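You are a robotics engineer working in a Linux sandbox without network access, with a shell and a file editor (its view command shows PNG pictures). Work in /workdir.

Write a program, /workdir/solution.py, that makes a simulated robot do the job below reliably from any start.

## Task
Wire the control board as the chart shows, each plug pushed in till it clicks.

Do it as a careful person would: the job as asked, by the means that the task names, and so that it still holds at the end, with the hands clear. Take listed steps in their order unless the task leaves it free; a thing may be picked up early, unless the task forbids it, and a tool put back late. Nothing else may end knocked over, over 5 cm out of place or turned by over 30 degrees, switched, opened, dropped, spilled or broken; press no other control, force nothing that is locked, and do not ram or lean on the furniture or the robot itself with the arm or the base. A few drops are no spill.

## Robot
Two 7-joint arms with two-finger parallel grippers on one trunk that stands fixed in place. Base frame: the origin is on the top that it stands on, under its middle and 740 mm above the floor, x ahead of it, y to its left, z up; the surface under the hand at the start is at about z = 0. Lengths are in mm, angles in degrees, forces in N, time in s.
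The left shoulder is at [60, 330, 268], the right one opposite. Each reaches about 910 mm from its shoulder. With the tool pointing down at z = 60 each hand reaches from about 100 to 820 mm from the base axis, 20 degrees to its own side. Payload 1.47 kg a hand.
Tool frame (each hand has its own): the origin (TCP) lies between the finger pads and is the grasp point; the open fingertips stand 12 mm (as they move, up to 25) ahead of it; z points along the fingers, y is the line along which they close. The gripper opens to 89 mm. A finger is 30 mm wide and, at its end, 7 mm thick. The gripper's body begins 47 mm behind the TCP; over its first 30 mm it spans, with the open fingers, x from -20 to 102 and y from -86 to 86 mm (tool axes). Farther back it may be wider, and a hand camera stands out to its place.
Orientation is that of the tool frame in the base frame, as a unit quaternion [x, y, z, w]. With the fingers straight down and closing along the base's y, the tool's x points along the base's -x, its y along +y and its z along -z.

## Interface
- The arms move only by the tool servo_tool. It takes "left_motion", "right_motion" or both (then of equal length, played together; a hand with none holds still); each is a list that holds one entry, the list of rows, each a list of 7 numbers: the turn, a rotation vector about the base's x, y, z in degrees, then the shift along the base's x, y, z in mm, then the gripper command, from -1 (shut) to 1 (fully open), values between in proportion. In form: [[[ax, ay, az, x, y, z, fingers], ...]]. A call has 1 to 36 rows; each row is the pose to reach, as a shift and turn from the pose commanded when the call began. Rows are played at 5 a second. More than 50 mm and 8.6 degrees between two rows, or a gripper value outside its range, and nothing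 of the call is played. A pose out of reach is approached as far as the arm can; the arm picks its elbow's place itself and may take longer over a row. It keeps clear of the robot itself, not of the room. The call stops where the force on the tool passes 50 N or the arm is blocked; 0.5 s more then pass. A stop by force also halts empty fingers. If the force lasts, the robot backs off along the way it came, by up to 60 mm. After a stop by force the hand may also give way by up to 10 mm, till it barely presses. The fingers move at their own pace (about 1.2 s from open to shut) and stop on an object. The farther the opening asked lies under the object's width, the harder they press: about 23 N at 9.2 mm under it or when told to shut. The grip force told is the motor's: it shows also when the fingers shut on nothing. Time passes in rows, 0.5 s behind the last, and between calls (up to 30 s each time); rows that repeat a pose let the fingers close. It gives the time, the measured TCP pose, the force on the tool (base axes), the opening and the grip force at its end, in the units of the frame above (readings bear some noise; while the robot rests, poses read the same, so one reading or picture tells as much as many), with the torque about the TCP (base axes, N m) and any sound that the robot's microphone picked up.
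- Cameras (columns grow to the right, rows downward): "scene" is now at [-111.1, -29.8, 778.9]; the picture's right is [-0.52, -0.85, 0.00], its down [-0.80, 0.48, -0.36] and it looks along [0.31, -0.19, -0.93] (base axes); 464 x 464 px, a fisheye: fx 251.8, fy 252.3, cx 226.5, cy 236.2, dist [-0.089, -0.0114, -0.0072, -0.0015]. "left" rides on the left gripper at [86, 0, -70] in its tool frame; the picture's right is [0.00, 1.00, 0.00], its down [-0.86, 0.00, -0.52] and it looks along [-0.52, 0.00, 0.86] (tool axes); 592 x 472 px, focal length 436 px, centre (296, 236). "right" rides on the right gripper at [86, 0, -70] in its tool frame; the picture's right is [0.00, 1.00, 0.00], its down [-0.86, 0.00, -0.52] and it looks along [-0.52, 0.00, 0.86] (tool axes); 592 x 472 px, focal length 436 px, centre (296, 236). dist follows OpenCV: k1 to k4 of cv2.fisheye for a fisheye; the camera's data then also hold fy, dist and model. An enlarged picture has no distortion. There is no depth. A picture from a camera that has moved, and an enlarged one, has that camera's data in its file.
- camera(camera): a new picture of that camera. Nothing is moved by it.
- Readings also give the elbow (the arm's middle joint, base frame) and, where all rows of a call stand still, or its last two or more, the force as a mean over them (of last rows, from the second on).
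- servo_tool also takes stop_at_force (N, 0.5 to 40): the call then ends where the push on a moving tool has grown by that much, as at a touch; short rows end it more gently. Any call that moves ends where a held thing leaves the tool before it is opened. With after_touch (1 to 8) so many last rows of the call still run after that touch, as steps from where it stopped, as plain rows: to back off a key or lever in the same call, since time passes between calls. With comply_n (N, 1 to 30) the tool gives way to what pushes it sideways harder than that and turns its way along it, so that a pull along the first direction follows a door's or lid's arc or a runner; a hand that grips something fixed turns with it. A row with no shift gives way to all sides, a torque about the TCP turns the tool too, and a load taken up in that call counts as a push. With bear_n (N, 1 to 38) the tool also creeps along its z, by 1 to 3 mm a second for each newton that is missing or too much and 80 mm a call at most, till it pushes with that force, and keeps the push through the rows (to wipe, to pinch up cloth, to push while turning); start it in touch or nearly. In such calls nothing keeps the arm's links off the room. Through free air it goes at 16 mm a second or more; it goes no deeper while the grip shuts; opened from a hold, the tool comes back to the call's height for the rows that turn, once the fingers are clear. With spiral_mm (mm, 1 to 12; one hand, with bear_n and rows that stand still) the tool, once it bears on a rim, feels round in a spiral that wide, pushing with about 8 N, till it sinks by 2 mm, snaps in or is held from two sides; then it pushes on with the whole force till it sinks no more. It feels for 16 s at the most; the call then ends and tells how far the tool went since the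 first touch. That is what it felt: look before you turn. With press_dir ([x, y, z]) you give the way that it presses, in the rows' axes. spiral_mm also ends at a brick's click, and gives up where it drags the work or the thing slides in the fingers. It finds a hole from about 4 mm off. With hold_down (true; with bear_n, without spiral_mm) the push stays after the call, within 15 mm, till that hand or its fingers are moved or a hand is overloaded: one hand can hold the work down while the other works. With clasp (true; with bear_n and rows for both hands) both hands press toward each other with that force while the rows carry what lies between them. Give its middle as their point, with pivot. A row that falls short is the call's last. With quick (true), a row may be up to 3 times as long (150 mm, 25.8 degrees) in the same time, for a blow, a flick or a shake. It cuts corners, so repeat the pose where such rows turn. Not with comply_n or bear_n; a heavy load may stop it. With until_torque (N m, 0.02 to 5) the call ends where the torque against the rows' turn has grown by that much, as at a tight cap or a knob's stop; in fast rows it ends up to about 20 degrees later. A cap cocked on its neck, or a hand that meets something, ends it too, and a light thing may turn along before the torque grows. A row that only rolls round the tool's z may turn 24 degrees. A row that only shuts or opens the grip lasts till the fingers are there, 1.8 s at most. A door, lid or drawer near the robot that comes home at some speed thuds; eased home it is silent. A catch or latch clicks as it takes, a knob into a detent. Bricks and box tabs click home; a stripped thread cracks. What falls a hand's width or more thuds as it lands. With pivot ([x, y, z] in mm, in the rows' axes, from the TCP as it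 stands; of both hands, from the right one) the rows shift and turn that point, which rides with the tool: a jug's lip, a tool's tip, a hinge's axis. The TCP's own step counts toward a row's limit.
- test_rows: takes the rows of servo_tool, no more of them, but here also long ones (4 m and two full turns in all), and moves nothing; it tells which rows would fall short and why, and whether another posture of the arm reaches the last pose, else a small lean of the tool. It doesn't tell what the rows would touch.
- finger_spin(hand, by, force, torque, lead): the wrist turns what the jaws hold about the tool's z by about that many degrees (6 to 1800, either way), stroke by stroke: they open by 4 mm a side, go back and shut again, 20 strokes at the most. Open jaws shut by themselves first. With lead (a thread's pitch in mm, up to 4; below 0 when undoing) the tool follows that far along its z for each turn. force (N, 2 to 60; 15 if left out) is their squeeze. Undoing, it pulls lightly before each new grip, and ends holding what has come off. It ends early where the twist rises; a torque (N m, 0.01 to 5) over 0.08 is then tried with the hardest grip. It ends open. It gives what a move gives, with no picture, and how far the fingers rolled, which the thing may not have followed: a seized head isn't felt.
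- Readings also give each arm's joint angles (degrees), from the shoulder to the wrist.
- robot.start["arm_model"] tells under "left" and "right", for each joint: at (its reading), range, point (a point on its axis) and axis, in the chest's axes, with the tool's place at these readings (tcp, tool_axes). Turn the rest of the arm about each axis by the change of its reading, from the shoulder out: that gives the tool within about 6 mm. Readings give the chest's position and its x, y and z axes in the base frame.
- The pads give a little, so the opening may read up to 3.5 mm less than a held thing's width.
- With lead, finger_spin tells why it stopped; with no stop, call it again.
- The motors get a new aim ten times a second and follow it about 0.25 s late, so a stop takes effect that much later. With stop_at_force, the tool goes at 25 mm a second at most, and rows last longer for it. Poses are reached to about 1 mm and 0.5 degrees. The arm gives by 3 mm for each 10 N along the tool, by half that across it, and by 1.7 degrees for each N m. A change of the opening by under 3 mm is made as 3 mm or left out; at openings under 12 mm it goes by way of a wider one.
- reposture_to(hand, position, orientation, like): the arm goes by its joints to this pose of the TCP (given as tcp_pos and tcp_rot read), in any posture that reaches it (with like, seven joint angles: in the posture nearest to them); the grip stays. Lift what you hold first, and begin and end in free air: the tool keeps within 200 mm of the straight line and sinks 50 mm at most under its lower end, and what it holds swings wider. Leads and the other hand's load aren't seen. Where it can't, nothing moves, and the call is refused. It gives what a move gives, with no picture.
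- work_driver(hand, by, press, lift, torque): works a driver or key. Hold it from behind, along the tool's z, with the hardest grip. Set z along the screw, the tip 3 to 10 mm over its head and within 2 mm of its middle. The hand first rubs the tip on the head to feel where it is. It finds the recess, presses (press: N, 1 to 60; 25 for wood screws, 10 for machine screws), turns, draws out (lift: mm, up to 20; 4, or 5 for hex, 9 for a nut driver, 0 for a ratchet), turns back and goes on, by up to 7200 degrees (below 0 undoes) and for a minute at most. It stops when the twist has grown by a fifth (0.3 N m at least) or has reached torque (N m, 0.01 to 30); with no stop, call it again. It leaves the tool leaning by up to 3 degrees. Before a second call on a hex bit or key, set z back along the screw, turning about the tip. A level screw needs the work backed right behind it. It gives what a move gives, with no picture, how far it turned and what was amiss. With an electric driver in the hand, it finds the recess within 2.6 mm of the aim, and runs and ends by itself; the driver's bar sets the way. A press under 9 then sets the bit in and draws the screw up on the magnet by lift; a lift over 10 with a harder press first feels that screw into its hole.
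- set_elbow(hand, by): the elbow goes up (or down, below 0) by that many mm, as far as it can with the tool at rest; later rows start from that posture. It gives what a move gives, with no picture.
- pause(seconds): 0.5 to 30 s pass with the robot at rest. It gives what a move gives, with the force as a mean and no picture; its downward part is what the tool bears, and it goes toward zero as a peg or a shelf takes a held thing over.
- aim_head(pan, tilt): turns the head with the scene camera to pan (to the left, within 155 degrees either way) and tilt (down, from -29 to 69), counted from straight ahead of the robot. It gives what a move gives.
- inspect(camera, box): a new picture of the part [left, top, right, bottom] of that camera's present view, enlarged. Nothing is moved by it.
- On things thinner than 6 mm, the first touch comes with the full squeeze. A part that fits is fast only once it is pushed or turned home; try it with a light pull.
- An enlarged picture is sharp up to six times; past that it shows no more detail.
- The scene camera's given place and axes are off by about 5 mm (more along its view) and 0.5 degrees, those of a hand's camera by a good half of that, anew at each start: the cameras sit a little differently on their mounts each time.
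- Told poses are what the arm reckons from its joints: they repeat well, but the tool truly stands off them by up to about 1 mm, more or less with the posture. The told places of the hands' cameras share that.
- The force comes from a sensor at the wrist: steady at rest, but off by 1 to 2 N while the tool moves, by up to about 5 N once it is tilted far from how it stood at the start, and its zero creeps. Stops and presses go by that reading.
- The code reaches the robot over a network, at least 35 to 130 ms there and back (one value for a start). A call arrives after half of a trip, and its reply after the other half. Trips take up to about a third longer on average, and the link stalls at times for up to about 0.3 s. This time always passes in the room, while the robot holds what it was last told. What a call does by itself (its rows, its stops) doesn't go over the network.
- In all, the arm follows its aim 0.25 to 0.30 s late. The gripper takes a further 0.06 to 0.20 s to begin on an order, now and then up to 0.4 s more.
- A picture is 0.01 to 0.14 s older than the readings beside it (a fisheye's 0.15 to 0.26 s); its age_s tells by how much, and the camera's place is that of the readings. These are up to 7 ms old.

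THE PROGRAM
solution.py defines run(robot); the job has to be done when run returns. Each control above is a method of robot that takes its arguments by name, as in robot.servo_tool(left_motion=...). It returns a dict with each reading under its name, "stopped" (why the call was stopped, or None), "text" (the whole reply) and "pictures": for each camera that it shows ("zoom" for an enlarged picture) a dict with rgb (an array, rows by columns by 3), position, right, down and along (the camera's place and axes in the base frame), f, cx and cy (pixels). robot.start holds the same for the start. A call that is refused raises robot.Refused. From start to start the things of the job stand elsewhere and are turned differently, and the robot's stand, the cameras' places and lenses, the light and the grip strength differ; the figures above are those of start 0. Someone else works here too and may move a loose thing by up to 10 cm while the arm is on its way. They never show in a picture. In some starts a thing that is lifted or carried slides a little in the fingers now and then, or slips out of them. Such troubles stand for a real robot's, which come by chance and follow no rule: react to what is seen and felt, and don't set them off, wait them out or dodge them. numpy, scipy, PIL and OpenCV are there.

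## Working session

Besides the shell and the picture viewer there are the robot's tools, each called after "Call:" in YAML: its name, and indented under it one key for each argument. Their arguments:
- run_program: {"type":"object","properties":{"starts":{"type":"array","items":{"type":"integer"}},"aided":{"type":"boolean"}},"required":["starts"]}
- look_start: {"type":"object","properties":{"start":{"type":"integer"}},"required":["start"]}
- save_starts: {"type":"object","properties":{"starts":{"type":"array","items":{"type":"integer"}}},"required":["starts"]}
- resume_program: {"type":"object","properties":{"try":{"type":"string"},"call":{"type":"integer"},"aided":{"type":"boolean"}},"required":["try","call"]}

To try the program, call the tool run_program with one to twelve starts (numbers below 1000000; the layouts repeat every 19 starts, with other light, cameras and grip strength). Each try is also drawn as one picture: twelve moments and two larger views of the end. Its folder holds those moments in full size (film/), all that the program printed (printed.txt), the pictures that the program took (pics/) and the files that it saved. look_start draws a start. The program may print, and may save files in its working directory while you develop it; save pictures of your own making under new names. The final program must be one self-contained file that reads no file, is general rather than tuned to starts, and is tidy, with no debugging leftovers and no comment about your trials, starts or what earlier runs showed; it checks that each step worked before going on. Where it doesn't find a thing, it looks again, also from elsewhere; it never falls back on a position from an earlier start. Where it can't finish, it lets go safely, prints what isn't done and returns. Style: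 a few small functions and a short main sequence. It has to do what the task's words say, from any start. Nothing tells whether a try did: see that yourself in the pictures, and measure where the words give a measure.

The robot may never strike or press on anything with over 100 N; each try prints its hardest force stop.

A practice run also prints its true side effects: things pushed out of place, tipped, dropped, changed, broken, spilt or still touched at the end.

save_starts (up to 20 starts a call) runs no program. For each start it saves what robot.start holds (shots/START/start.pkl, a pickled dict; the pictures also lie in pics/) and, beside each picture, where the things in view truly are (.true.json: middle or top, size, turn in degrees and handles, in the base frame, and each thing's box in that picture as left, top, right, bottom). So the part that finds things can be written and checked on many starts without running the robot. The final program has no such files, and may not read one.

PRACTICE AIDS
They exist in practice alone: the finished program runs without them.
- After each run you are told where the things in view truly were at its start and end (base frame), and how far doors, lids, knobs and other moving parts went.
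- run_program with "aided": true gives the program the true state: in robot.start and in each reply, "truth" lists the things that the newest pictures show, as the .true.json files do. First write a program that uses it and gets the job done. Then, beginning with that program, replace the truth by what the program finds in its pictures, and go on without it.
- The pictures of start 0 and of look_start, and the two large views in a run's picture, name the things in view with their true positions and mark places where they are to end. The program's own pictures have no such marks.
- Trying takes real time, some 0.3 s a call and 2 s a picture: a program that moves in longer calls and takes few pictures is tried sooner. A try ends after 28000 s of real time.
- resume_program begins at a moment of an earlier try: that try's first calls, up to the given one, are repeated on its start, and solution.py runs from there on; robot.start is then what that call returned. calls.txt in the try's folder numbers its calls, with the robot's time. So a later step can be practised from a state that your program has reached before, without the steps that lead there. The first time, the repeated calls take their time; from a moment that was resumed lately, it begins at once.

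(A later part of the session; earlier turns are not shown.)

```bash
cd /workdir && cat dev/plan.py
```

```text
from see import *


def note(*a):  # dev
    print(*a)  # dev


# ---------------------------------------------------------------- how a lead slides

NODES = 23                          # of a lead's chain: two in each plug, the rest along the cable
STIFFNESS = 175.0 ** 3              # a cable's bending stiffness over its friction on the table (mm^3)
PLUG_FRICTION = 220.0               # in mm of cable


def chain_of(plug):
    """A lead as a chain of points, from this plug's nose to its mate's."""
    ends = [[12, 0, 0], [-10, 0, 0]]
    cable = plug.course[np.linspace(0, len(plug.course) - 1, NODES - 4).round().astype(int)]
    return np.r_[plug.point(ends), cable, plug.mate.point(ends[::-1])][:, :2]


def lead_of(chain, colour, heights):
    """The plug at the start of a chain, with its cable and its mate."""
    plug, mate = (Plug(colour, [*(10 * nose + 12 * rear) / 22, z, heading(nose - rear), 0, 0])
                  for nose, rear, z in ((*chain[:2], heights[0]), (*chain[:-3:-1], heights[1])))
    join(plug, mate, draped(resampled(chain[2:-2], 72), plug, mate))
    return plug


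def trail(chain, stops, friction, stiffness):
    """The shapes of a springy chain on a rough table while its start goes through stops (x, y, turn)."""
    links = np.diff(chain, axis=0)
    lengths, angles = np.linalg.norm(links, axis=1)[:, None], np.unwrap(np.arctan2(links[:, 1], links[:, 0]))
    bend = np.eye(len(links)) - np.eye(len(links), k=-1)
    spring, later = bend.T @ (stiffness[:, None] * bend), np.maximum(*np.indices(bend.shape))
    shapes, rest = [chain], angles
    for *start, turned in stops:
        for _ in range(6):
            links = lengths * unit(angles)
            slide = start + np.cumsum(links, 0) - shapes[-1][1:]
            drag = friction / (np.linalg.norm(slide, axis=1) + 0.3)
            swing = links @ [[0, 1], [-1, 0]]
            slope = (spring @ (angles - rest - np.radians(turned))
                     + (swing * np.cumsum((drag[:, None] * slide)[::-1], 0)[::-1]).sum(1))
            curve = spring + swing @ swing.T * np.cumsum(drag[::-1])[::-1][later]
            angles = angles - np.clip(np.linalg.solve(curve, slope), -0.3, 0.3)
        shapes.append(np.cumsum(np.r_[[start], lengths * unit(angles)], 0))
    return np.array(shapes)


def dragged(chain, node, goal, twist, lifted, pinned):
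    """A lead's shapes while a node is carried to a goal; lifted mm of cable do not touch the table."""
    link = CABLE / (NODES - 5)
    stops = np.linspace([*chain[node], 0], [*goal[:2], twist], 9)[1:]
    friction = np.full(NODES, link)
    friction[:2], friction[-2:] = PLUG_FRICTION / 2, PLUG_FRICTION * (50 if pinned else 0.5)
    friction *= ramp(link * abs(np.arange(NODES) - max(node, 2)), lifted - 30, lifted + 30)
    stiffness = np.full(NODES, STIFFNESS / link)
    stiffness[:3] = stiffness[-3:] = 30 * STIFFNESS / link
    shapes = trail(chain[node:], stops, friction[node + 1:], stiffness[node:-1])
    if node:
        ahead = trail(chain[node::-1], stops, friction[node - 1::-1], stiffness[node:0:-1])
        shapes = np.concatenate([ahead[:, :0:-1], shapes], 1)
    return shapes


# ---------------------------------------------------------------- choosing what to do next

OPENING = 20.0
CABLE_OPENING = 12.0
BLOCKED = 10.0                      # the cost from which on a grip is not tried
REACH = 560.0                       # from a shoulder
TOO_NEAR = 180.0

# The wires from the middle outward, inner socket first, and how far left of the middle each one's lead waits.
LANES = {(7, 10): 0, (8, 11): -112, (12, 13): -204, (9, 6): 112, (5, 4): 204, (3, 1): 296, (2, 0): 388}

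Move = namedtuple("Move", "plug socket place")  # with a place, the plug is laid there and not put in
Tug = namedtuple("Tug", "grip yaw shift twist aloft")


def stretch(side, *places):
    """How far the arm on that side has to reach; a place too near its shoulder counts as too far."""
    distances = [np.hypot(place[0] - 60, place[1] - 330 * side) for place in places]
    return max(*distances, REACH + 3 * (TOO_NEAR - min(distances)))


def out_of_reach(*places):
    return 2 * BLOCKED * ramp(min(stretch(side, *places) for side in (1, -1)), REACH - 30, REACH + 10)


def crowding(points, centre, yaw, opening, floor=0.0, doubt=0.0):
    """What it costs to put the fingers down round a centre, among points (x, y, top, hardness)."""
    points = points[points[:, 2] > floor]
    along, across = abs((points[:, :3] - centre) @ turn(yaw).as_matrix())[:, :2].T
    top, hardness = points[:, 2] - floor, points[:, 3]
    room = np.maximum(along - 15, across - opening / 2 - np.where((top > 14) & (hardness == 1), 12, 7))
    between = np.maximum(along - 15, across - opening / 2)
    return np.max(2 * BLOCKED * hardness * ramp(room, np.where(hardness < 1, 5, 3) + doubt, -doubt)
                  + BLOCKED * (top > 7) * ramp(between, 5 + doubt, 1 - doubt), initial=0)


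def best_grip(points, plug, doubt=0.0):
    """The cost of gripping a plug, and how far behind its middle the fingers should come."""
    points = points[np.linalg.norm(points[:, :2] - plug.middle[:2], axis=1) < 60]
    if not len(points):
        return 0.0, 7
    return min((crowding(points, plug.point([-back, 0, 0]), plug.yaw, OPENING, plug.middle[2] - BODY[2], doubt)
                + 0.03 * (back - 7) ** 2, back) for back in (7, 10, 13, 15))


def overrun(shapes, points, radius):
    """How far moving nodes go on, at most, after they meet one of the points; -10 if they meet none."""
    meets = cdist(shapes.reshape(-1, 2), points[:, :2]).min(1, initial=99) < radius
    return np.linalg.norm(shapes - shapes[-1], axis=2).ravel()[meets].max(initial=-10)


def shove(shapes, points):
    """What it costs that a moving lead pushes others along."""
    return min(1 + 0.1 * overrun(shapes, points, 7), 9)


def lane_places(job):
    """By socket, for the leads that are not begun: the plug meant for it and the y where it should wait."""
    wires = [wire for wire in LANES if job.seated.keys().isdisjoint(wire)]
    leads = [sorted((plug, plug.mate), key=lambda end: -end.middle[1]) for n, plug in enumerate(job.plugs)
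             if plug.mate in job.plugs[n:] and plug.socket is None and plug.mate.socket is None]
    lanes = [job.sockets[[7, 10], 1].mean() + LANES[wire] for wire in wires]
    costs = np.reshape([((left.middle[1] + right.middle[1]) / 2 - lane) ** 2 + 1e7 * (left.colour != COLOURS[wire[0]])
                        for left, right in leads for wire, lane in zip(wires, lanes)], (len(leads), len(wires)))
    return {k: (plug, lanes[w] + aside) for n, w in zip(*linear_sum_assignment(costs)) if costs[n, w] < 1e7
            for k, plug, aside in zip(sorted(wires[w]), leads[n], (20, -20))}


def astray(job, plug, k, y):
    """Whether a plug lies too far from where it should wait for socket k; the middle and the ends have more room."""
    left, right = (60 if k in ends else 30 if k in (7, 10) else 13 for ends in ((0, 2), (12, 13)))
    in_lane = -right < plug.middle[1] - y < left and 38 < job.face - plug.middle[0] < 140 and abs(plug.yaw) < 55
    return not in_lane or sum(np.linalg.norm(plug.middle - other.middle) < 27 for other in job.plugs) > 1


def in_the_way(job, plug, move):
    """Whether a plug of another lead lies by the plug to be taken, or where that one's loop will come to lie."""
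    low, high = sorted(job.sockets[[move.socket, PARTNER[move.socket]], 1])
    return plug not in (move.plug, move.plug.mate) and (
        low - 22 < plug.middle[1] < high + 22 and job.face - plug.middle[0] < 175
        or best_grip(plug.body(), move.plug)[0] > 5)


def shifts(job, plug, k, y):
    """Ways to lay a plug on a free place in its lane, and what they cost."""
    others, yaw = job.points(but=[plug, plug.mate]), plug.yaw if job.seated else 0
    own = 2 * (best_grip(job.points(but=[plug]), plug)[0] + job.trouble_at(plug.middle))
    own -= np.sign(y - plug.middle[1]) * y / 100  # of plugs that go the same way, the foremost goes first
    for back, aside in product((60, 80, 100, 120), (-8, 0, 8)):
        place = Plug(plug.colour, [job.face - back, y + aside, BODY[2], yaw, 0, 0])
        shapes = dragged(chain_of(plug), 0, place.point([BODY[0], 0, 0]), yaw - plug.yaw, 118, False)
        mate = lead_of(shapes[-1], plug.colour, (BODY[2], BODY[2])).mate
        landing = best_grip(np.r_[others, mate.points()], place, 4)[0]
        if landing < BLOCKED and np.linalg.norm(place.pose - plug.pose) > 12:
            harm = shove(shapes[:, 6:], others) + 0.5 * best_grip(np.r_[others, place.body()], mate, 4)[0]
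            uneven = abs(place.middle[0] - mate.middle[0]) / 20 + abs(back - 80) / 40 + abs(aside) / 6
            yield own + landing + harm + uneven + out_of_reach(plug.middle, place.middle), Move(plug, k, place)


def next_plug(job, waiting):
    """The second plug of a lead that is begun, else the first of the next wire; or None."""
    for k, plug in job.seated.items():
        if plug.mate and plug.mate.socket is None and PARTNER[k] not in job.seated:
            return Move(plug.mate, PARTNER[k], None)
    for wire in (wire for wire in LANES if wire[0] in waiting):
        moves = [Move(waiting[k][0], k, None) for k in wire[:1 if LANES[wire] else 2]]
        return min(moves, key=lambda move: best_grip(job.points(but=[move.plug]), move.plug)[0]
                   + abs(move.plug.middle[1] - job.sockets[move.socket, 1]) / 20)
    return None


def free_place(job, plug):
    """A place beside a plug where it can be laid."""
    places = [Plug(plug.colour, [job.face - back, plug.middle[1] + aside, BODY[2], 0, 0, 0])
              for back, aside in product((80, 60, 100, 120), (-40, 40))]
    return min(places, key=lambda place: best_grip(job.points(but=[plug]), place, 4)[0])


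def repair(job):
    """The move that mends a plug that is not home or is in the wrong socket, or uncovers a hidden one; or None."""
    for k, plug in job.seated.items():
        if not job.is_home(plug):
            return Move(plug, k, None)
        if plug.doubt < UNTRACED and plug.mate.socket != (PARTNER[k] if PARTNER[k] in job.seated else None):
            return Move(plug, k, free_place(job, plug))
    for plug in job.plugs:
        if plug.socket is None and not plug.mate and job.shifted[None] < 3:
            return Move(plug, None, free_place(job, plug))
    return None


def next_move(job):
    """What to do next: lay a plug into its lane, or put one in; or None."""
    waiting = lane_places(job)
    move = next_plug(job, waiting)
    options = [option for k, (plug, y) in waiting.items()
               if (job.shifted[k] < 5 and in_the_way(job, plug, move)
                   or job.shifted[k] < 3 and not job.seated and astray(job, plug, k, y))
               for option in shifts(job, plug, k, y)]
    note("  options", {m.socket: round(c, 1) for c, m in sorted(options, key=lambda o: -o[0])})
    return min(options, key=lambda option: option[0], default=(0, move))[1]


def cable_grips(job, plug):
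    """The best places to pinch a plug's cable, near the plug and farther on: cost, index and yaw."""
    points, course = np.r_[job.points(but=[plug]), plug.body()], plug.course
    points[:, 3] = np.maximum(points[:, 3], 0.7)
    grips = []
    for k in range(4, min(36, len(course) - 20)):
        yaw = heading(course[k - 3] - course[k + 3])
        bend = np.linalg.norm(course[k] - (course[k - 4] + course[k + 4]) / 2)
        grips.append((crowding(points, course[k], yaw, CABLE_OPENING) + 0.08 * k + 0.7 * bend
                      + job.trouble_at(course[k]), k, yaw))
    return [min(part) for part in (grips[:5], grips[5:12], grips[12:]) if part]


def slide_risk(job, shapes, node, around):
    """What it costs to draw a lead along the table: the fingers may meet what is fixed, its plug may catch."""
    fixed = np.concatenate([job.points(but=job.plugs)] + [plug.points() for plug in job.seated.values()])
    nearest = cdist(shapes[1:, :3].reshape(-1, 2), around[around[:, 3] == 1, :2]).min()
    return 3 + 0.3 * overrun(shapes[1:, [node]], fixed, 15) + 10 * ramp(nearest, 6, 2)


def tugs(job, plug):
    """Ways to shift a plug by its cable, through the air if nothing lies across it: cost, outcome and tug."""
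    chain, mate, others = chain_of(plug), plug.mate, job.points(but=[plug, plug.mate])
    around, pinned = np.r_[others, mate.points()], mate.socket is not None
    for cost, k, yaw in cable_grips(job, plug):
        grip = plug.course[k]
        node = max(3, np.linalg.norm(chain[:12] - grip[:2], axis=1).argmin())
        aloft = k < 16 and cdist(resampled(chain[:node + 1], 30), around[around[:, 3] < 1, :2]).min() > 7
        twists = {0, round(np.clip(-plug.yaw, -70, 70), -1)} if aloft else [0]
        for length, aside, twist in product((30, 55, 80, 110), span(150 if aloft else 90, 30), twists):
            shift = turn(yaw + aside).apply([-length, 0, 0])
            if pinned and np.linalg.norm(grip + shift - plug.course[-1]) >= CABLE - 4 * k - 60:
                continue
            shapes = dragged(chain, node, chain[node] + shift[:2], twist, 100 if aloft else 30, pinned)
            risk = 0.02 * length + out_of_reach(grip, grip + shift) + 0.4 * shove(shapes[:, node + 5 * aloft:], others)
            risk += 0 if aloft else slide_risk(job, shapes, node, around)
            moved = lead_of(shapes[-1], plug.colour, (BODY[2], mate.middle[2]))
            yield cost + risk, moved, Tug(grip, yaw, shift, twist, aloft)


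def awkwardness(job, others, plug, goal, pinned):
    """What it would cost to take a plug from where it lies to a goal, and its loose mate after it."""
    (x, y, _), mate = plug.middle, plug.mate
    cost = (best_grip(np.r_[others, mate.points()], plug, 6)[0] + 8 * ramp(abs(plug.yaw), 50, 130)
            + abs(y - goal[1]) / 50 + out_of_reach(plug.middle, goal) + 10 * ramp(x, 240, 190)
            + 5 * BLOCKED * ramp((x if pinned else max(x, mate.middle[0])) - job.face, -50, -10))
    if pinned:
        return cost + 3 * ((y - mate.middle[1]) * (goal[1] - mate.middle[1]) < 0)
    return cost + 0.3 * best_grip(others, mate, 6)[0]


def best_tug(job, plug, goal):
    """The tug, at a plug or at its loose mate, that best brings the plug into the open: its cost and itself."""
    others, pinned = job.points(but=[plug, plug.mate]), plug.mate.socket is not None
    options = list(tugs(job, plug))
    if not pinned:
        extra = 2 + job.trouble_at(plug.middle)
        options += [(cost + extra, mate.mate, tug) for cost, mate, tug in tugs(job, plug.mate)]
    rated = [(cost + awkwardness(job, others, moved, goal, pinned), tug) for cost, moved, tug in options]
    note("  tug", *[(round(c, 1), t) for c, t in sorted(rated, key=lambda o: o[0])[:1]])
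    return min(rated, key=lambda option: option[0], default=(np.inf, None))
```

```bash
cd /workdir && cat dev/act.py
```

```text
from plan import *

# ---------------------------------------------------------------- the arms

DOWN = Rot.from_quat([0, 1, 0, 0])
FINGERTIP = 25.0                    # the TCP's height when the shut fingers touch the table
CARRY_HEIGHT = FINGERTIP + 40       # clears the plugs that are in
SAG = 1.3                           # a tip is aimed this much high, as the arm gives under the push
UNFOLD = [[10, -20, 0, 128, 0, 72, -90], [10, -24, 5, 128, -70, 5, -60], [10, -20, 0, 120, -155, -75, -20]]
PARKED = [91, 22, -101, 110, -158, -75, -17]  # in this posture the forearm keeps low behind the hand
ROUNDS = 80                         # of looking and moving, at most


class Setback(Exception):
    """A step did not work, and the table has to be looked at anew."""


class Hand:
    """An arm; its turns are counted from fingers down and closing along y."""

    def __init__(self, robot, name):
        self.robot, self.name, self.side = robot, name, 1 if name == "left" else -1
        self.mount, self.sockets, self.opening, self.parked = np.zeros(6), None, 89.0, False
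        self.take_in(robot.start)
        self.aim, self.aim_rot = self.position, self.rot

    def take_in(self, reply):
        self.position = np.array(reply[self.name + "_tcp_pos"], float)
        self.rot = Rot.from_quat(reply[self.name + "_tcp_rot"]) * DOWN.inv()
        self.force = np.array(reply[self.name + "_contact_force"], float)
        self.gap, self.heard = reply[self.name + "_finger_gap"], reply.get("heard") or ""

    def move(self, position=None, rot=None, opening=None, step=40.0, rest=1, **options):
        """Goes straight to a pose by step mm a row and stays for rest rows; whether nothing stopped it."""
        position = self.aim if position is None else np.array(position, float)
        rot = self.aim_rot if rot is None else rot
        self.opening = self.opening if opening is None else opening
        whole = np.r_[(rot * self.aim_rot.inv()).as_rotvec(degrees=True), position - self.aim]
        needed = np.ceil(max(np.linalg.norm(whole[:3]) / 8, np.linalg.norm(whole[3:]) / step))
        count = int(np.clip(needed, 1, 36 - rest))
        rows = [[*(whole * min(k / count, 1)).tolist(), 2 * self.opening / 89 - 1] for k in range(1, count + rest + 1)]
        reply = self.robot.servo_tool(**{self.name + "_motion": [rows]}, **options)
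        self.take_in(reply)
        self.parked = False
        self.aim, self.aim_rot = (self.position, self.rot) if reply["stopped"] else (position, rot)
        return not reply["stopped"]

    def settle(self, position):
        """Goes to a place and corrects what is missing across the way of the push."""
        self.move(position, step=5)
        for _ in range(3):
            miss = position - self.position
            if np.linalg.norm(miss[1:]) > 0.5:
                self.move(self.aim + np.clip(0.7 * miss, -2, 2))

    def reach_over(self, position, rot, opening=None):
        if self.aim[2] > position[2] + 60:
            self.move([*position[:2], max(position[2], 150)], rot, opening, rest=0)
        self.move(position, rot, opening, rest=2)

    def pose_at(self, angles):
        model = self.robot.start["arm_model"][self.name]
        point, rot = np.array(model["tcp"], float), Rot.from_matrix(np.array(model["tool_axes"]).T)
        for angle, at, on_axis, axis in list(zip(angles, model["at"], model["point"], model["axis"]))[::-1]:
            joint = Rot.from_rotvec(np.array(axis) * (angle - at), degrees=True)
            point, rot = joint.apply(point - on_axis) + on_axis, joint * rot
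        return dict(position=(point + self.robot.start["chest position"]).tolist(), orientation=rot.as_quat().tolist())

    def take_posture(self, angles):
        """Goes to these joint angles or, where the arm finds no way to them, to others nearby."""
        for near in angles + np.random.default_rng(0).uniform(-1, 1, (20, 7)) * np.linspace(0, 14, 20)[:, None]:
            with suppress(self.robot.Refused):
                self.take_in(self.robot.reposture_to(hand=self.name, like=near.tolist(), **self.pose_at(near)))
                self.aim, self.aim_rot = self.position, self.rot
                return
        raise Setback(f"the {self.name} arm finds no way into its posture")

    def rise(self):
        """Lets go and rises, opening wider on the way; if a cable holds the fingers, sinks and gives way to it."""
        if self.opening == 0:
            self.move(opening=max(self.gap + 7, CABLE_OPENING), rest=0)
        narrow = self.opening
        for _ in range(4):
            low, zero = self.aim, self.force
            stages = [(z, opening) for z, opening in ((CARRY_HEIGHT, narrow), (130, 45)) if z > low[2] + 1]
            if all(self.move([*low[:2], z], None, opening, step=5, rest=0, stop_at_force=4) for z, opening in stages):
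                return
            way = turn(heading(self.force - zero)).apply([12, 0, 0])
            self.move(low + way + [0, 0, 2], None, narrow, step=5, rest=0, stop_at_force=6)

    def park(self):
        """Leaves the scene camera's view of the leads."""
        if not self.parked:
            self.rise()
            self.move([382, 281 * self.side, 280], turn(0), rest=0)
            self.take_posture(PARKED)
            self.parked = True

    def look(self, point=None, half=40.0):
        """A view from the hand's camera; with a point, enlarged to half mm round it."""
        if point is None:
            return View(self.robot.camera(camera=self.name)["pictures"][self.name], self.mount)
        start = self.robot.start
        first = start["pictures"][self.name]
        moved = self.rot * DOWN * Rot.from_quat(start[self.name + "_tcp_rot"]).inv()
        view = View(dict(first, position=self.position + moved.apply(first["position"] - start[self.name + "_tcp_pos"]),
                         **{key: moved.apply(first[key]) for key in ("right", "down", "along")}), self.mount)
        size = np.array(first["rgb"].shape[1::-1], float)
        reach = size / size[1] * half * view.f / np.linalg.norm(point - view.position)
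        middle = np.clip(view.project(point), reach, size - reach)
        box = np.r_[middle - reach, middle + reach].round().tolist()
        return View(self.robot.inspect(camera=self.name, box=box)["pictures"]["zoom"], self.mount)


# ---------------------------------------------------------------- measuring the cameras and the board

def scene_pictures(robot):
    """Enlarged pictures of the table: all of it, then its left, right and middle."""
    lens = robot.camera(camera="scene")["pictures"]["scene"]
    axes = np.stack([lens["right"], lens["down"], lens["along"]], 1)
    matrix = np.array([[lens["f"], 0, lens["cx"]], [0, lens["fy"], lens["cy"]], [0, 0, 1]])
    pictures = []
    for near, far, y, half in ((0, 520, 30, 520), (110, 480, 330, 165), (110, 480, -270, 165), (110, 480, 30, 165)):
        seen = (grid([near, far], [y - half, y + half], [20]).reshape(-1, 3) - lens["position"]) @ axes
        pixels = cv2.fisheye.distortPoints((seen[:, :2] / seen[:, 2:])[None], matrix, np.array(lens["dist"]))[0]
        box = np.r_[pixels.min(0), pixels.max(0)].tolist()
        pictures.append(robot.inspect(camera="scene", box=box)["pictures"]["zoom"])
    return pictures


def socket_pictures(hand, sockets):
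    """Pictures of the sockets on a hand's side, from several places."""
    face, y = sockets[0, 0], np.clip(130 * hand.side, sockets[-1, 1] + 80, sockets[0, 1] - 80)
    pictures = []
    for back, aside, z, yaw in ((100, 70, 130, 0), (70, 60, 85, -35), (70, 0, 75, 0),
                                (70, -60, 85, 35), (100, -70, 130, 0)):
        hand.reach_over([face - back, y + aside * hand.side, z], turn(yaw * hand.side), 89)
        pictures.append(hand.look().picture)
    hand.park()
    return pictures


def calibrate(hand, sockets):
    """Finds the hand camera's mount and the sockets' places from views of their frames."""
    pictures = socket_pictures(hand, sockets)

    def row(values):
        return np.stack([values[6] + ALONG * values[8], values[7] - ALONG + values[9:], 0 * ALONG + SOCKET_Z], 1)

    def residuals(values):
        misses = [View(picture, values[:6]).project(row(values)[k]) - pixel for picture, k, pixel in seen]
        return np.r_[np.ravel(misses) / 0.7, (values - guess) / doubt]
    values = guess = np.r_[np.zeros(6), sockets[0, :2], np.zeros(15)]
    doubt = np.r_[[3] * 3, [0.3] * 3, 30, 30, 0.02, [0.5] * 14]
    for reach in (15, 5, 3):
        seen = []
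        for view in (View(picture, values[:6]) for picture in pictures):
            for k, middle in enumerate(row(values)):
                found, match = find_socket(view, COLOURS[k], middle, reach)
                if match > 0.8:
                    seen.append((view.picture, k, view.project(found)))
        values = least_squares(residuals, values, loss="soft_l1").x
    note("calib", hand.name, len(seen), np.round(0.7 * residuals(values)[:2 * len(seen)].std(), 2), np.round(values[:8], 2))
    if len(seen) < 6:
        raise Setback(f"the {hand.name} hand's camera does not make out the sockets")
    hand.mount, hand.sockets = values[:6], row(values)


def scene_mount(pictures, sockets):
    """The scene camera's mount, from where it shows the sockets."""
    view = overhead([View(picture) for picture in pictures])
    found, match = zip(*[find_socket(view, colour, middle, 6) for colour, middle in zip(COLOURS, find_board(view))])
    pixels = View(pictures[0]).project(np.array(found))

    def residuals(mount):
        misses = (View(pictures[0], mount).project(sockets) - pixels)[np.array(match) > 0.6]
        return np.r_[misses.ravel() / 0.3, mount / [4, 4, 6, 0.4, 0.4, 0.4]]
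    return least_squares(residuals, np.zeros(6), loss="soft_l1").x


# ---------------------------------------------------------------- the state of the job

class Job:
    """What is known of the board and the leads, and what has been tried on them."""

    def __init__(self, robot):
        self.robot, self.hands = robot, [Hand(robot, "left"), Hand(robot, "right")]
        self.sockets = self.face = self.mount = self.eye = None
        self.seated, self.plugs, self.troubles, self.shifted = {}, [], [], Counter()

    def measure(self):
        """Unfolds the arms, finds the board and fixes the cameras on it."""
        for hand in self.hands:
            hand.take_posture(UNFOLD[0])
        for hand, angles in product(self.hands, UNFOLD[1:] + [PARKED]):
            hand.take_posture(angles)
        for pan, tilt in ((0, 62), (15, 55), (-15, 68)):
            self.robot.aim_head(pan=pan, tilt=tilt)
            pictures = scene_pictures(self.robot)
            sockets = find_board(overhead([View(picture) for picture in pictures]))
            if sockets is not None:
                break
        else:
            raise Setback("the board is not to be seen")
        for hand in self.hands:
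            calibrate(hand, sockets)
        share = ramp(sockets[:, 1:2], -130, 130)
        self.sockets = share * self.hands[0].sockets + (1 - share) * self.hands[1].sockets
        self.face, self.mount = self.sockets[:, 0].mean(), scene_mount(pictures, self.sockets)
        note("MOUNTS", [h.mount.round(3).tolist() for h in self.hands], self.mount.round(3).tolist(), self.sockets[[0, -1]].round(2).tolist())

    def survey(self):
        """Finds all plugs, in their sockets or loose, and which two make a lead."""
        view = overhead([View(picture, self.mount) for picture in scene_pictures(self.robot)])
        note("survey")
        seated = [plug for plug in (plug_at(view, self.sockets, k) for k in range(len(NAMES))) if plug]
        self.eye, self.seated = view.position, {plug.socket: plug for plug in seated}
        earlier, self.plugs = self.plugs, []
        for colour in TIP:
            plugs = [plug for plug in seated if plug.colour == colour]
            plugs += find_plugs(view, colour, self.face, plugs)
            if len(plugs) < COLOURS.count(colour):
                plugs += self.search(colour, plugs)
            if plugs:
                pair_plugs(view, plugs, earlier)
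            self.plugs += plugs
        note("  seen", *["%s-%s/%d" % (*[q.socket if q.socket is not None else "(%d,%d,%d)" % (*q.middle[:2], q.yaw) for q in (p, p.mate)], p.doubt) for i, p in enumerate(self.plugs) if p.mate in self.plugs[i:]], [p for p in self.plugs if not p.mate or p.score < 0.7 or p.socket is not None and not self.is_home(p)], len(self.plugs))

    def search(self, colour, known):
        """Looks with the hands' cameras for plugs that the scene camera does not show."""
        found = []
        for hand, y in product(self.hands, (100, 300)):
            if len(known + found) < COLOURS.count(colour):
                hand.reach_over([self.face - 100, y * hand.side, 220], turn(0), 89)
                found += find_plugs(overhead([hand.look()]), colour, self.face, known + found)
                hand.park()
        note("  search", colour, found)
        return found

    def is_home(self, plug):
        return plug.socket is not None and self.sockets[plug.socket, 0] - BODY[0] - plug.middle[0] < 2.5

    def unwired(self):
        homes = {plug.socket: plug for plug in self.plugs if self.is_home(plug)}
        return [(a, b) for a, b in WIRES if a not in homes or b not in homes or homes[a].mate is not homes[b]]

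    def points(self, but):
        """Points (x, y, top, hardness) on the board's foot and on the leads, but for some plugs."""
        along = np.arange(self.sockets[-1, 1] - 50, self.sockets[0, 1] + 40, 3)
        foot = grid([self.face - 9, self.face + 12], along, [10], [1]).reshape(-1, 4)
        return np.concatenate([foot] + [plug.points() for plug in self.plugs if plug not in but])

    def trouble_at(self, place):
        """What it costs to grip again where the fingers have already tried."""
        return 0.55 * BLOCKED * sum(np.linalg.norm((place - earlier)[:2]) < 12 for earlier in self.troubles)

    def hand_for(self, *places):
        return min(self.hands, key=lambda hand: stretch(hand.side, *places))


# ---------------------------------------------------------------- handling a plug

def close_look(hand, plug, eye):
    """The plug's pose from three close views; eye is where it was first seen from."""
    views = []
    for aside in (-35 * hand.side, 35 * hand.side, 0):
        rot = turn(plug.yaw + aside)
        hand.reach_over(plug.middle + rot.apply([-7, 0, 95]), rot, OPENING)
        views.append(hand.look(plug.middle, 36))
    sight = (plug.middle - eye) / (plug.middle - eye)[2]
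    middles = plug.middle + grid(span(6, 1.5), span(6, 1.5), [0]) + np.outer([0, 4, 8, 12, 16, 20], sight)
    near = best_plug(views, plug.colour, middles, plug.yaw + span(12, 4))
    found = fit_plug(views, near, [4, 4, 4, 8, 12, 20])
    note("  close", plug, round(near.score, 2), found)
    if near.score < 0.4 or found.score < 0.4:
        raise Setback("the plug is not where it was seen")
    return found


def pinch(hand, centre, yaw, opening, floor, width):
    """Comes down round a thing, to a floor, and shuts on it; higher, if a cable lies in the way."""
    hand.reach_over([*centre[:2], CARRY_HEIGHT + 25], turn(yaw), opening)
    if np.linalg.norm(hand.position - hand.aim) > 4:
        raise Setback("out of reach")
    zero = hand.force
    free = hand.move([*centre[:2], FINGERTIP + floor], step=5, stop_at_force=8)
    note("  down", hand.position, hand.force - zero)
    if hand.position[2] > FINGERTIP + floor + 5:
        raise Setback("the fingers met something")
    if not free or hand.force[2] - zero[2] > 2:
        hand.move([*centre[:2], hand.position[2] + 0.7])
    hand.move(opening=0, rest=0)
    if hand.gap > width + 1.2 > 10:
        note("  fat", hand.gap)
        hand.move(opening=opening + 2, rest=0)
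        hand.move([*centre[:2], FINGERTIP + floor + 4])
        hand.move(opening=0, rest=0)
    hand.move(rest=1)
    note("  shut", hand.position, hand.force - zero, hand.gap)
    if not width - 1.5 < hand.gap < width + 1.2:
        raise Setback("the fingers did not shut on it")


def carry(hand, place, rot=None, strain=4.5):
    """Takes what is held to a place, and eases back if a cable draws tight."""
    start, width, zero = hand.aim, hand.gap, hand.force
    if not hand.move(place, rot, step=5, rest=0, stop_at_force=4.5) or np.linalg.norm(hand.force - zero) > strain:
        back = start - hand.aim
        hand.move(hand.aim + back * 25 / max(np.linalg.norm(back), 25), step=8)
        raise Setback("a cable drew tight" if hand.gap > width - 1.5 else "it slipped from the fingers")


def lay_down(hand, place, rot):
    """Lays what is held on the table; where it cannot get to the place, where it is."""
    if hand.gap > 2:
        hand.move([*place[:2], hand.aim[2]], rot, step=5, rest=0, stop_at_force=4.5)
        hand.move([*hand.aim[:2], FINGERTIP + 3], step=5, rest=0, stop_at_force=4.5)


def in_hand(hand, plug):
    """The pose of a gripped plug in the hand's frame; the fingers square it."""
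    pitch = np.degrees(np.arcsin(hand.rot.inv().apply(plug.axes[:, 0])[2]))
    return Plug(plug.colour, [*hand.rot.inv().apply(plug.middle - hand.position), 0, pitch, 0], plug.score)


def lined_up(held, socket, gap):
    """The hand's place and turn that put a held plug's tip level, a gap before a socket."""
    rot = turn(0, -np.clip(held.pose[4], -10, 10))
    return socket + [-gap, 0, SAG] - rot.apply(held.point([BODY[0] + TIP[held.colour], 0, 0])), rot


def take_aim(hand, held, socket):
    """Looks at the held plug and its socket together; gives both anew."""
    hand.move(*lined_up(held, socket, 18), step=8, rest=3)
    yaw, pitch, roll = (hand.rot * turn(*held.pose[3:])).as_euler("ZYX", degrees=True)
    guess = Plug(held.colour, [*(hand.position + hand.rot.apply(held.middle)), yaw, -pitch, roll])
    view = hand.look(guess.point([8, 0, 0]), 29)
    seen = fit_plug([view], guess, [4, 1, 4, 0.2, 8, 0.2], held=True)
    hole, match = find_hole(view, held.colour, socket)
    note("  held", held, "d", np.round(seen.pose - guess.pose, 1), round(seen.score, 2), "hole", np.round(hole - socket, 1)[1:], round(match, 2))
    if seen.score < 0.4 or abs(in_hand(hand, seen).pose[4]) > 15:
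        raise Setback("the plug sits askew in the fingers")
    return in_hand(hand, seen), hole if match > 0.6 else socket


def push_home(hand, touch, depth, zero):
    """Pushes straight ahead till the plug clicks or will not go on; touch is the x where its tip meets the face."""
    line = hand.aim + [touch - hand.position[0], 0, 0]
    trace = []  # dev
    for ahead in range(4, 28, 3):
        hand.move(line + [ahead, 0, 0], step=1.5)
        went, push = hand.position[0] - touch, zero[0] - hand.force[0]
        clicked = "snap" in hand.heard and went > depth - 4
        trace.append("%.1f/%.0f,%.0f,%.0f" % (went, push, *(hand.force - zero)[1:]))  # dev
        if clicked or push > (12 if went < 1.5 else 26):
            break
    note("    push", *trace, "CLICK" if clicked else "MISS")
    hand.move(line + [went if clicked else -3, 0, 0], step=3)
    return clicked


def plug_in(hand, held, socket):
    """Brings a held plug before its socket, lines it up and pushes it home; feels for the hole if it misses."""
    place, rot = lined_up(held, socket, 20)
    carry(hand, [min(hand.aim[0], place[0] + 12), hand.aim[1], CARRY_HEIGHT])
    carry(hand, [*place[:2], CARRY_HEIGHT], rot)
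    carry(hand, place)
    for attempt in range(3):
        held, hole = take_aim(hand, held, socket)
        place, rot = lined_up(held, hole, 3)
        hand.move(place - [7, 0, 0], rot, step=8, rest=0)
        hand.settle(place)
        zero = hand.force
        if attempt:
            hand.move(rest=2, bear_n=9, spiral_mm=2 + attempt, press_dir=[1, 0, 0])
            note("    spiral", hand.position - place, hand.heard)
        if "snap" in hand.heard or push_home(hand, place[0] + 3, TIP[held.colour], zero):
            return
    hand.move(place - [20, 0, 0], step=8)
    raise Setback("the plug did not click in")


def take_plug(job, hand, listed, back):
    """Grips a plug and draws it out of its socket, or from under a cable; gives its pose in the hand."""
    plug = close_look(hand, listed, job.eye)
    floor = plug.middle[2] - 5 if plug.middle[2] > 7.5 else 1.2
    pinch(hand, plug.point([-back, 0, 0]), plug.yaw, OPENING, floor, 2 * BODY[1])
    held, points = in_hand(hand, plug), job.points(but=[listed])
    ahead, aside = ((points[points[:, 3] < 1, :3] - plug.middle) @ turn(plug.yaw).as_matrix())[:, :2].T
    way = 32 - ahead[(ahead > 0) & (abs(aside) < 12)].min(initial=32)
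    if listed.socket is not None:
        hand.move(hand.aim - [25, 0, 0], step=3, stop_at_force=20)
    elif way > 2:
        note("  slide", round(way))
        hand.move(hand.aim + turn(plug.yaw).apply([-way, 0, 1]), step=5, stop_at_force=4.5)
    return held


def move_plug(job, hand, move, back):
    """Takes a plug and puts it into its socket, or lays it at its place."""
    held = take_plug(job, hand, move.plug, back)
    if move.place:
        try:
            carry(hand, [*hand.aim[:2], CARRY_HEIGHT])
            carry(hand, [*move.place.point(-held.middle)[:2], CARRY_HEIGHT], turn(move.place.yaw))
        finally:
            lay_down(hand, hand.aim, hand.aim_rot)
        return
    origin = [min(hand.aim[0], job.face - 70), hand.aim[1]], hand.aim_rot
    try:
        plug_in(hand, held, hand.sockets[move.socket])
    except Setback:
        hand.move([*hand.aim[:2], CARRY_HEIGHT], step=5, rest=0, stop_at_force=4.5)
        lay_down(hand, *origin)
        raise


def do_tug(job, tug):
    """Pinches a cable and shifts it, to bring its plug into the open."""
    job.troubles.append(tug.grip)
    hand = job.hand_for(tug.grip, tug.grip + tug.shift)
    yaw = (tug.yaw + tug.twist / 2 + 90) % 180 - 90 - tug.twist / 2
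    pinch(hand, tug.grip, yaw, CABLE_OPENING, max(tug.grip[2] - 6, 0.3), 2 * CABLE_RADIUS)
    try:
        carry(hand, [*hand.aim[:2], CARRY_HEIGHT if tug.aloft else FINGERTIP + 8])
        carry(hand, hand.aim + tug.shift, turn(yaw + tug.twist), strain=1.5)
    finally:
        lay_down(hand, hand.aim, hand.aim_rot)


def do_move(job, move):
    """Makes a move; or, if the fingers cannot get at the plug, a tug toward it."""
    plug, goal = move.plug, move.place.middle if move.place else job.sockets[move.socket]
    cost, back = best_grip(job.points(but=[plug]), plug)
    cost += job.trouble_at(plug.middle) + 12 * ramp(abs(plug.yaw), 110, 130) + out_of_reach(plug.middle, goal)
    note("JOB", plug, "->", move.socket, move.place, "cost", round(cost, 1), "back", back)
    if cost >= BLOCKED and plug.socket is None and plug.mate:
        tug_cost, tug = best_tug(job, plug, goal)
        if tug and (cost > 2 * BLOCKED or tug_cost < cost):
            job.shifted[move.socket] += 0.5 * bool(move.place)
            do_tug(job, tug)
            return
    job.shifted[move.socket] += bool(move.place)
    try:
        move_plug(job, job.hand_for(plug.middle, goal), move, back)
    except Setback:
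        job.troubles.append(plug.middle)
        raise


def wire_board(job):
    job.measure()
    job.survey()
    for _ in range(ROUNDS):
        move = repair(job) or next_move(job)
        if not move:
            return
        try:
            do_move(job, move)
        except Setback as why:
            print("Looking again:", why)
            note("SETBACK", why)
        for hand in job.hands:
            hand.park()
        job.survey()


def run(robot):
    job = Job(robot)
    try:
        wire_board(job)
    except (Setback, robot.Refused) as why:
        print("Cannot go on:", why)
        for hand in job.hands:
            if hand.opening == 0:
                lay_down(hand, hand.aim, hand.aim_rot)
            hand.rise()
    for a, b in job.unwired():
        print("Not wired:", NAMES[a], "to", NAMES[b])
    if not job.unwired():
        print("The board is wired.")
    note("unwired", job.unwired())
```

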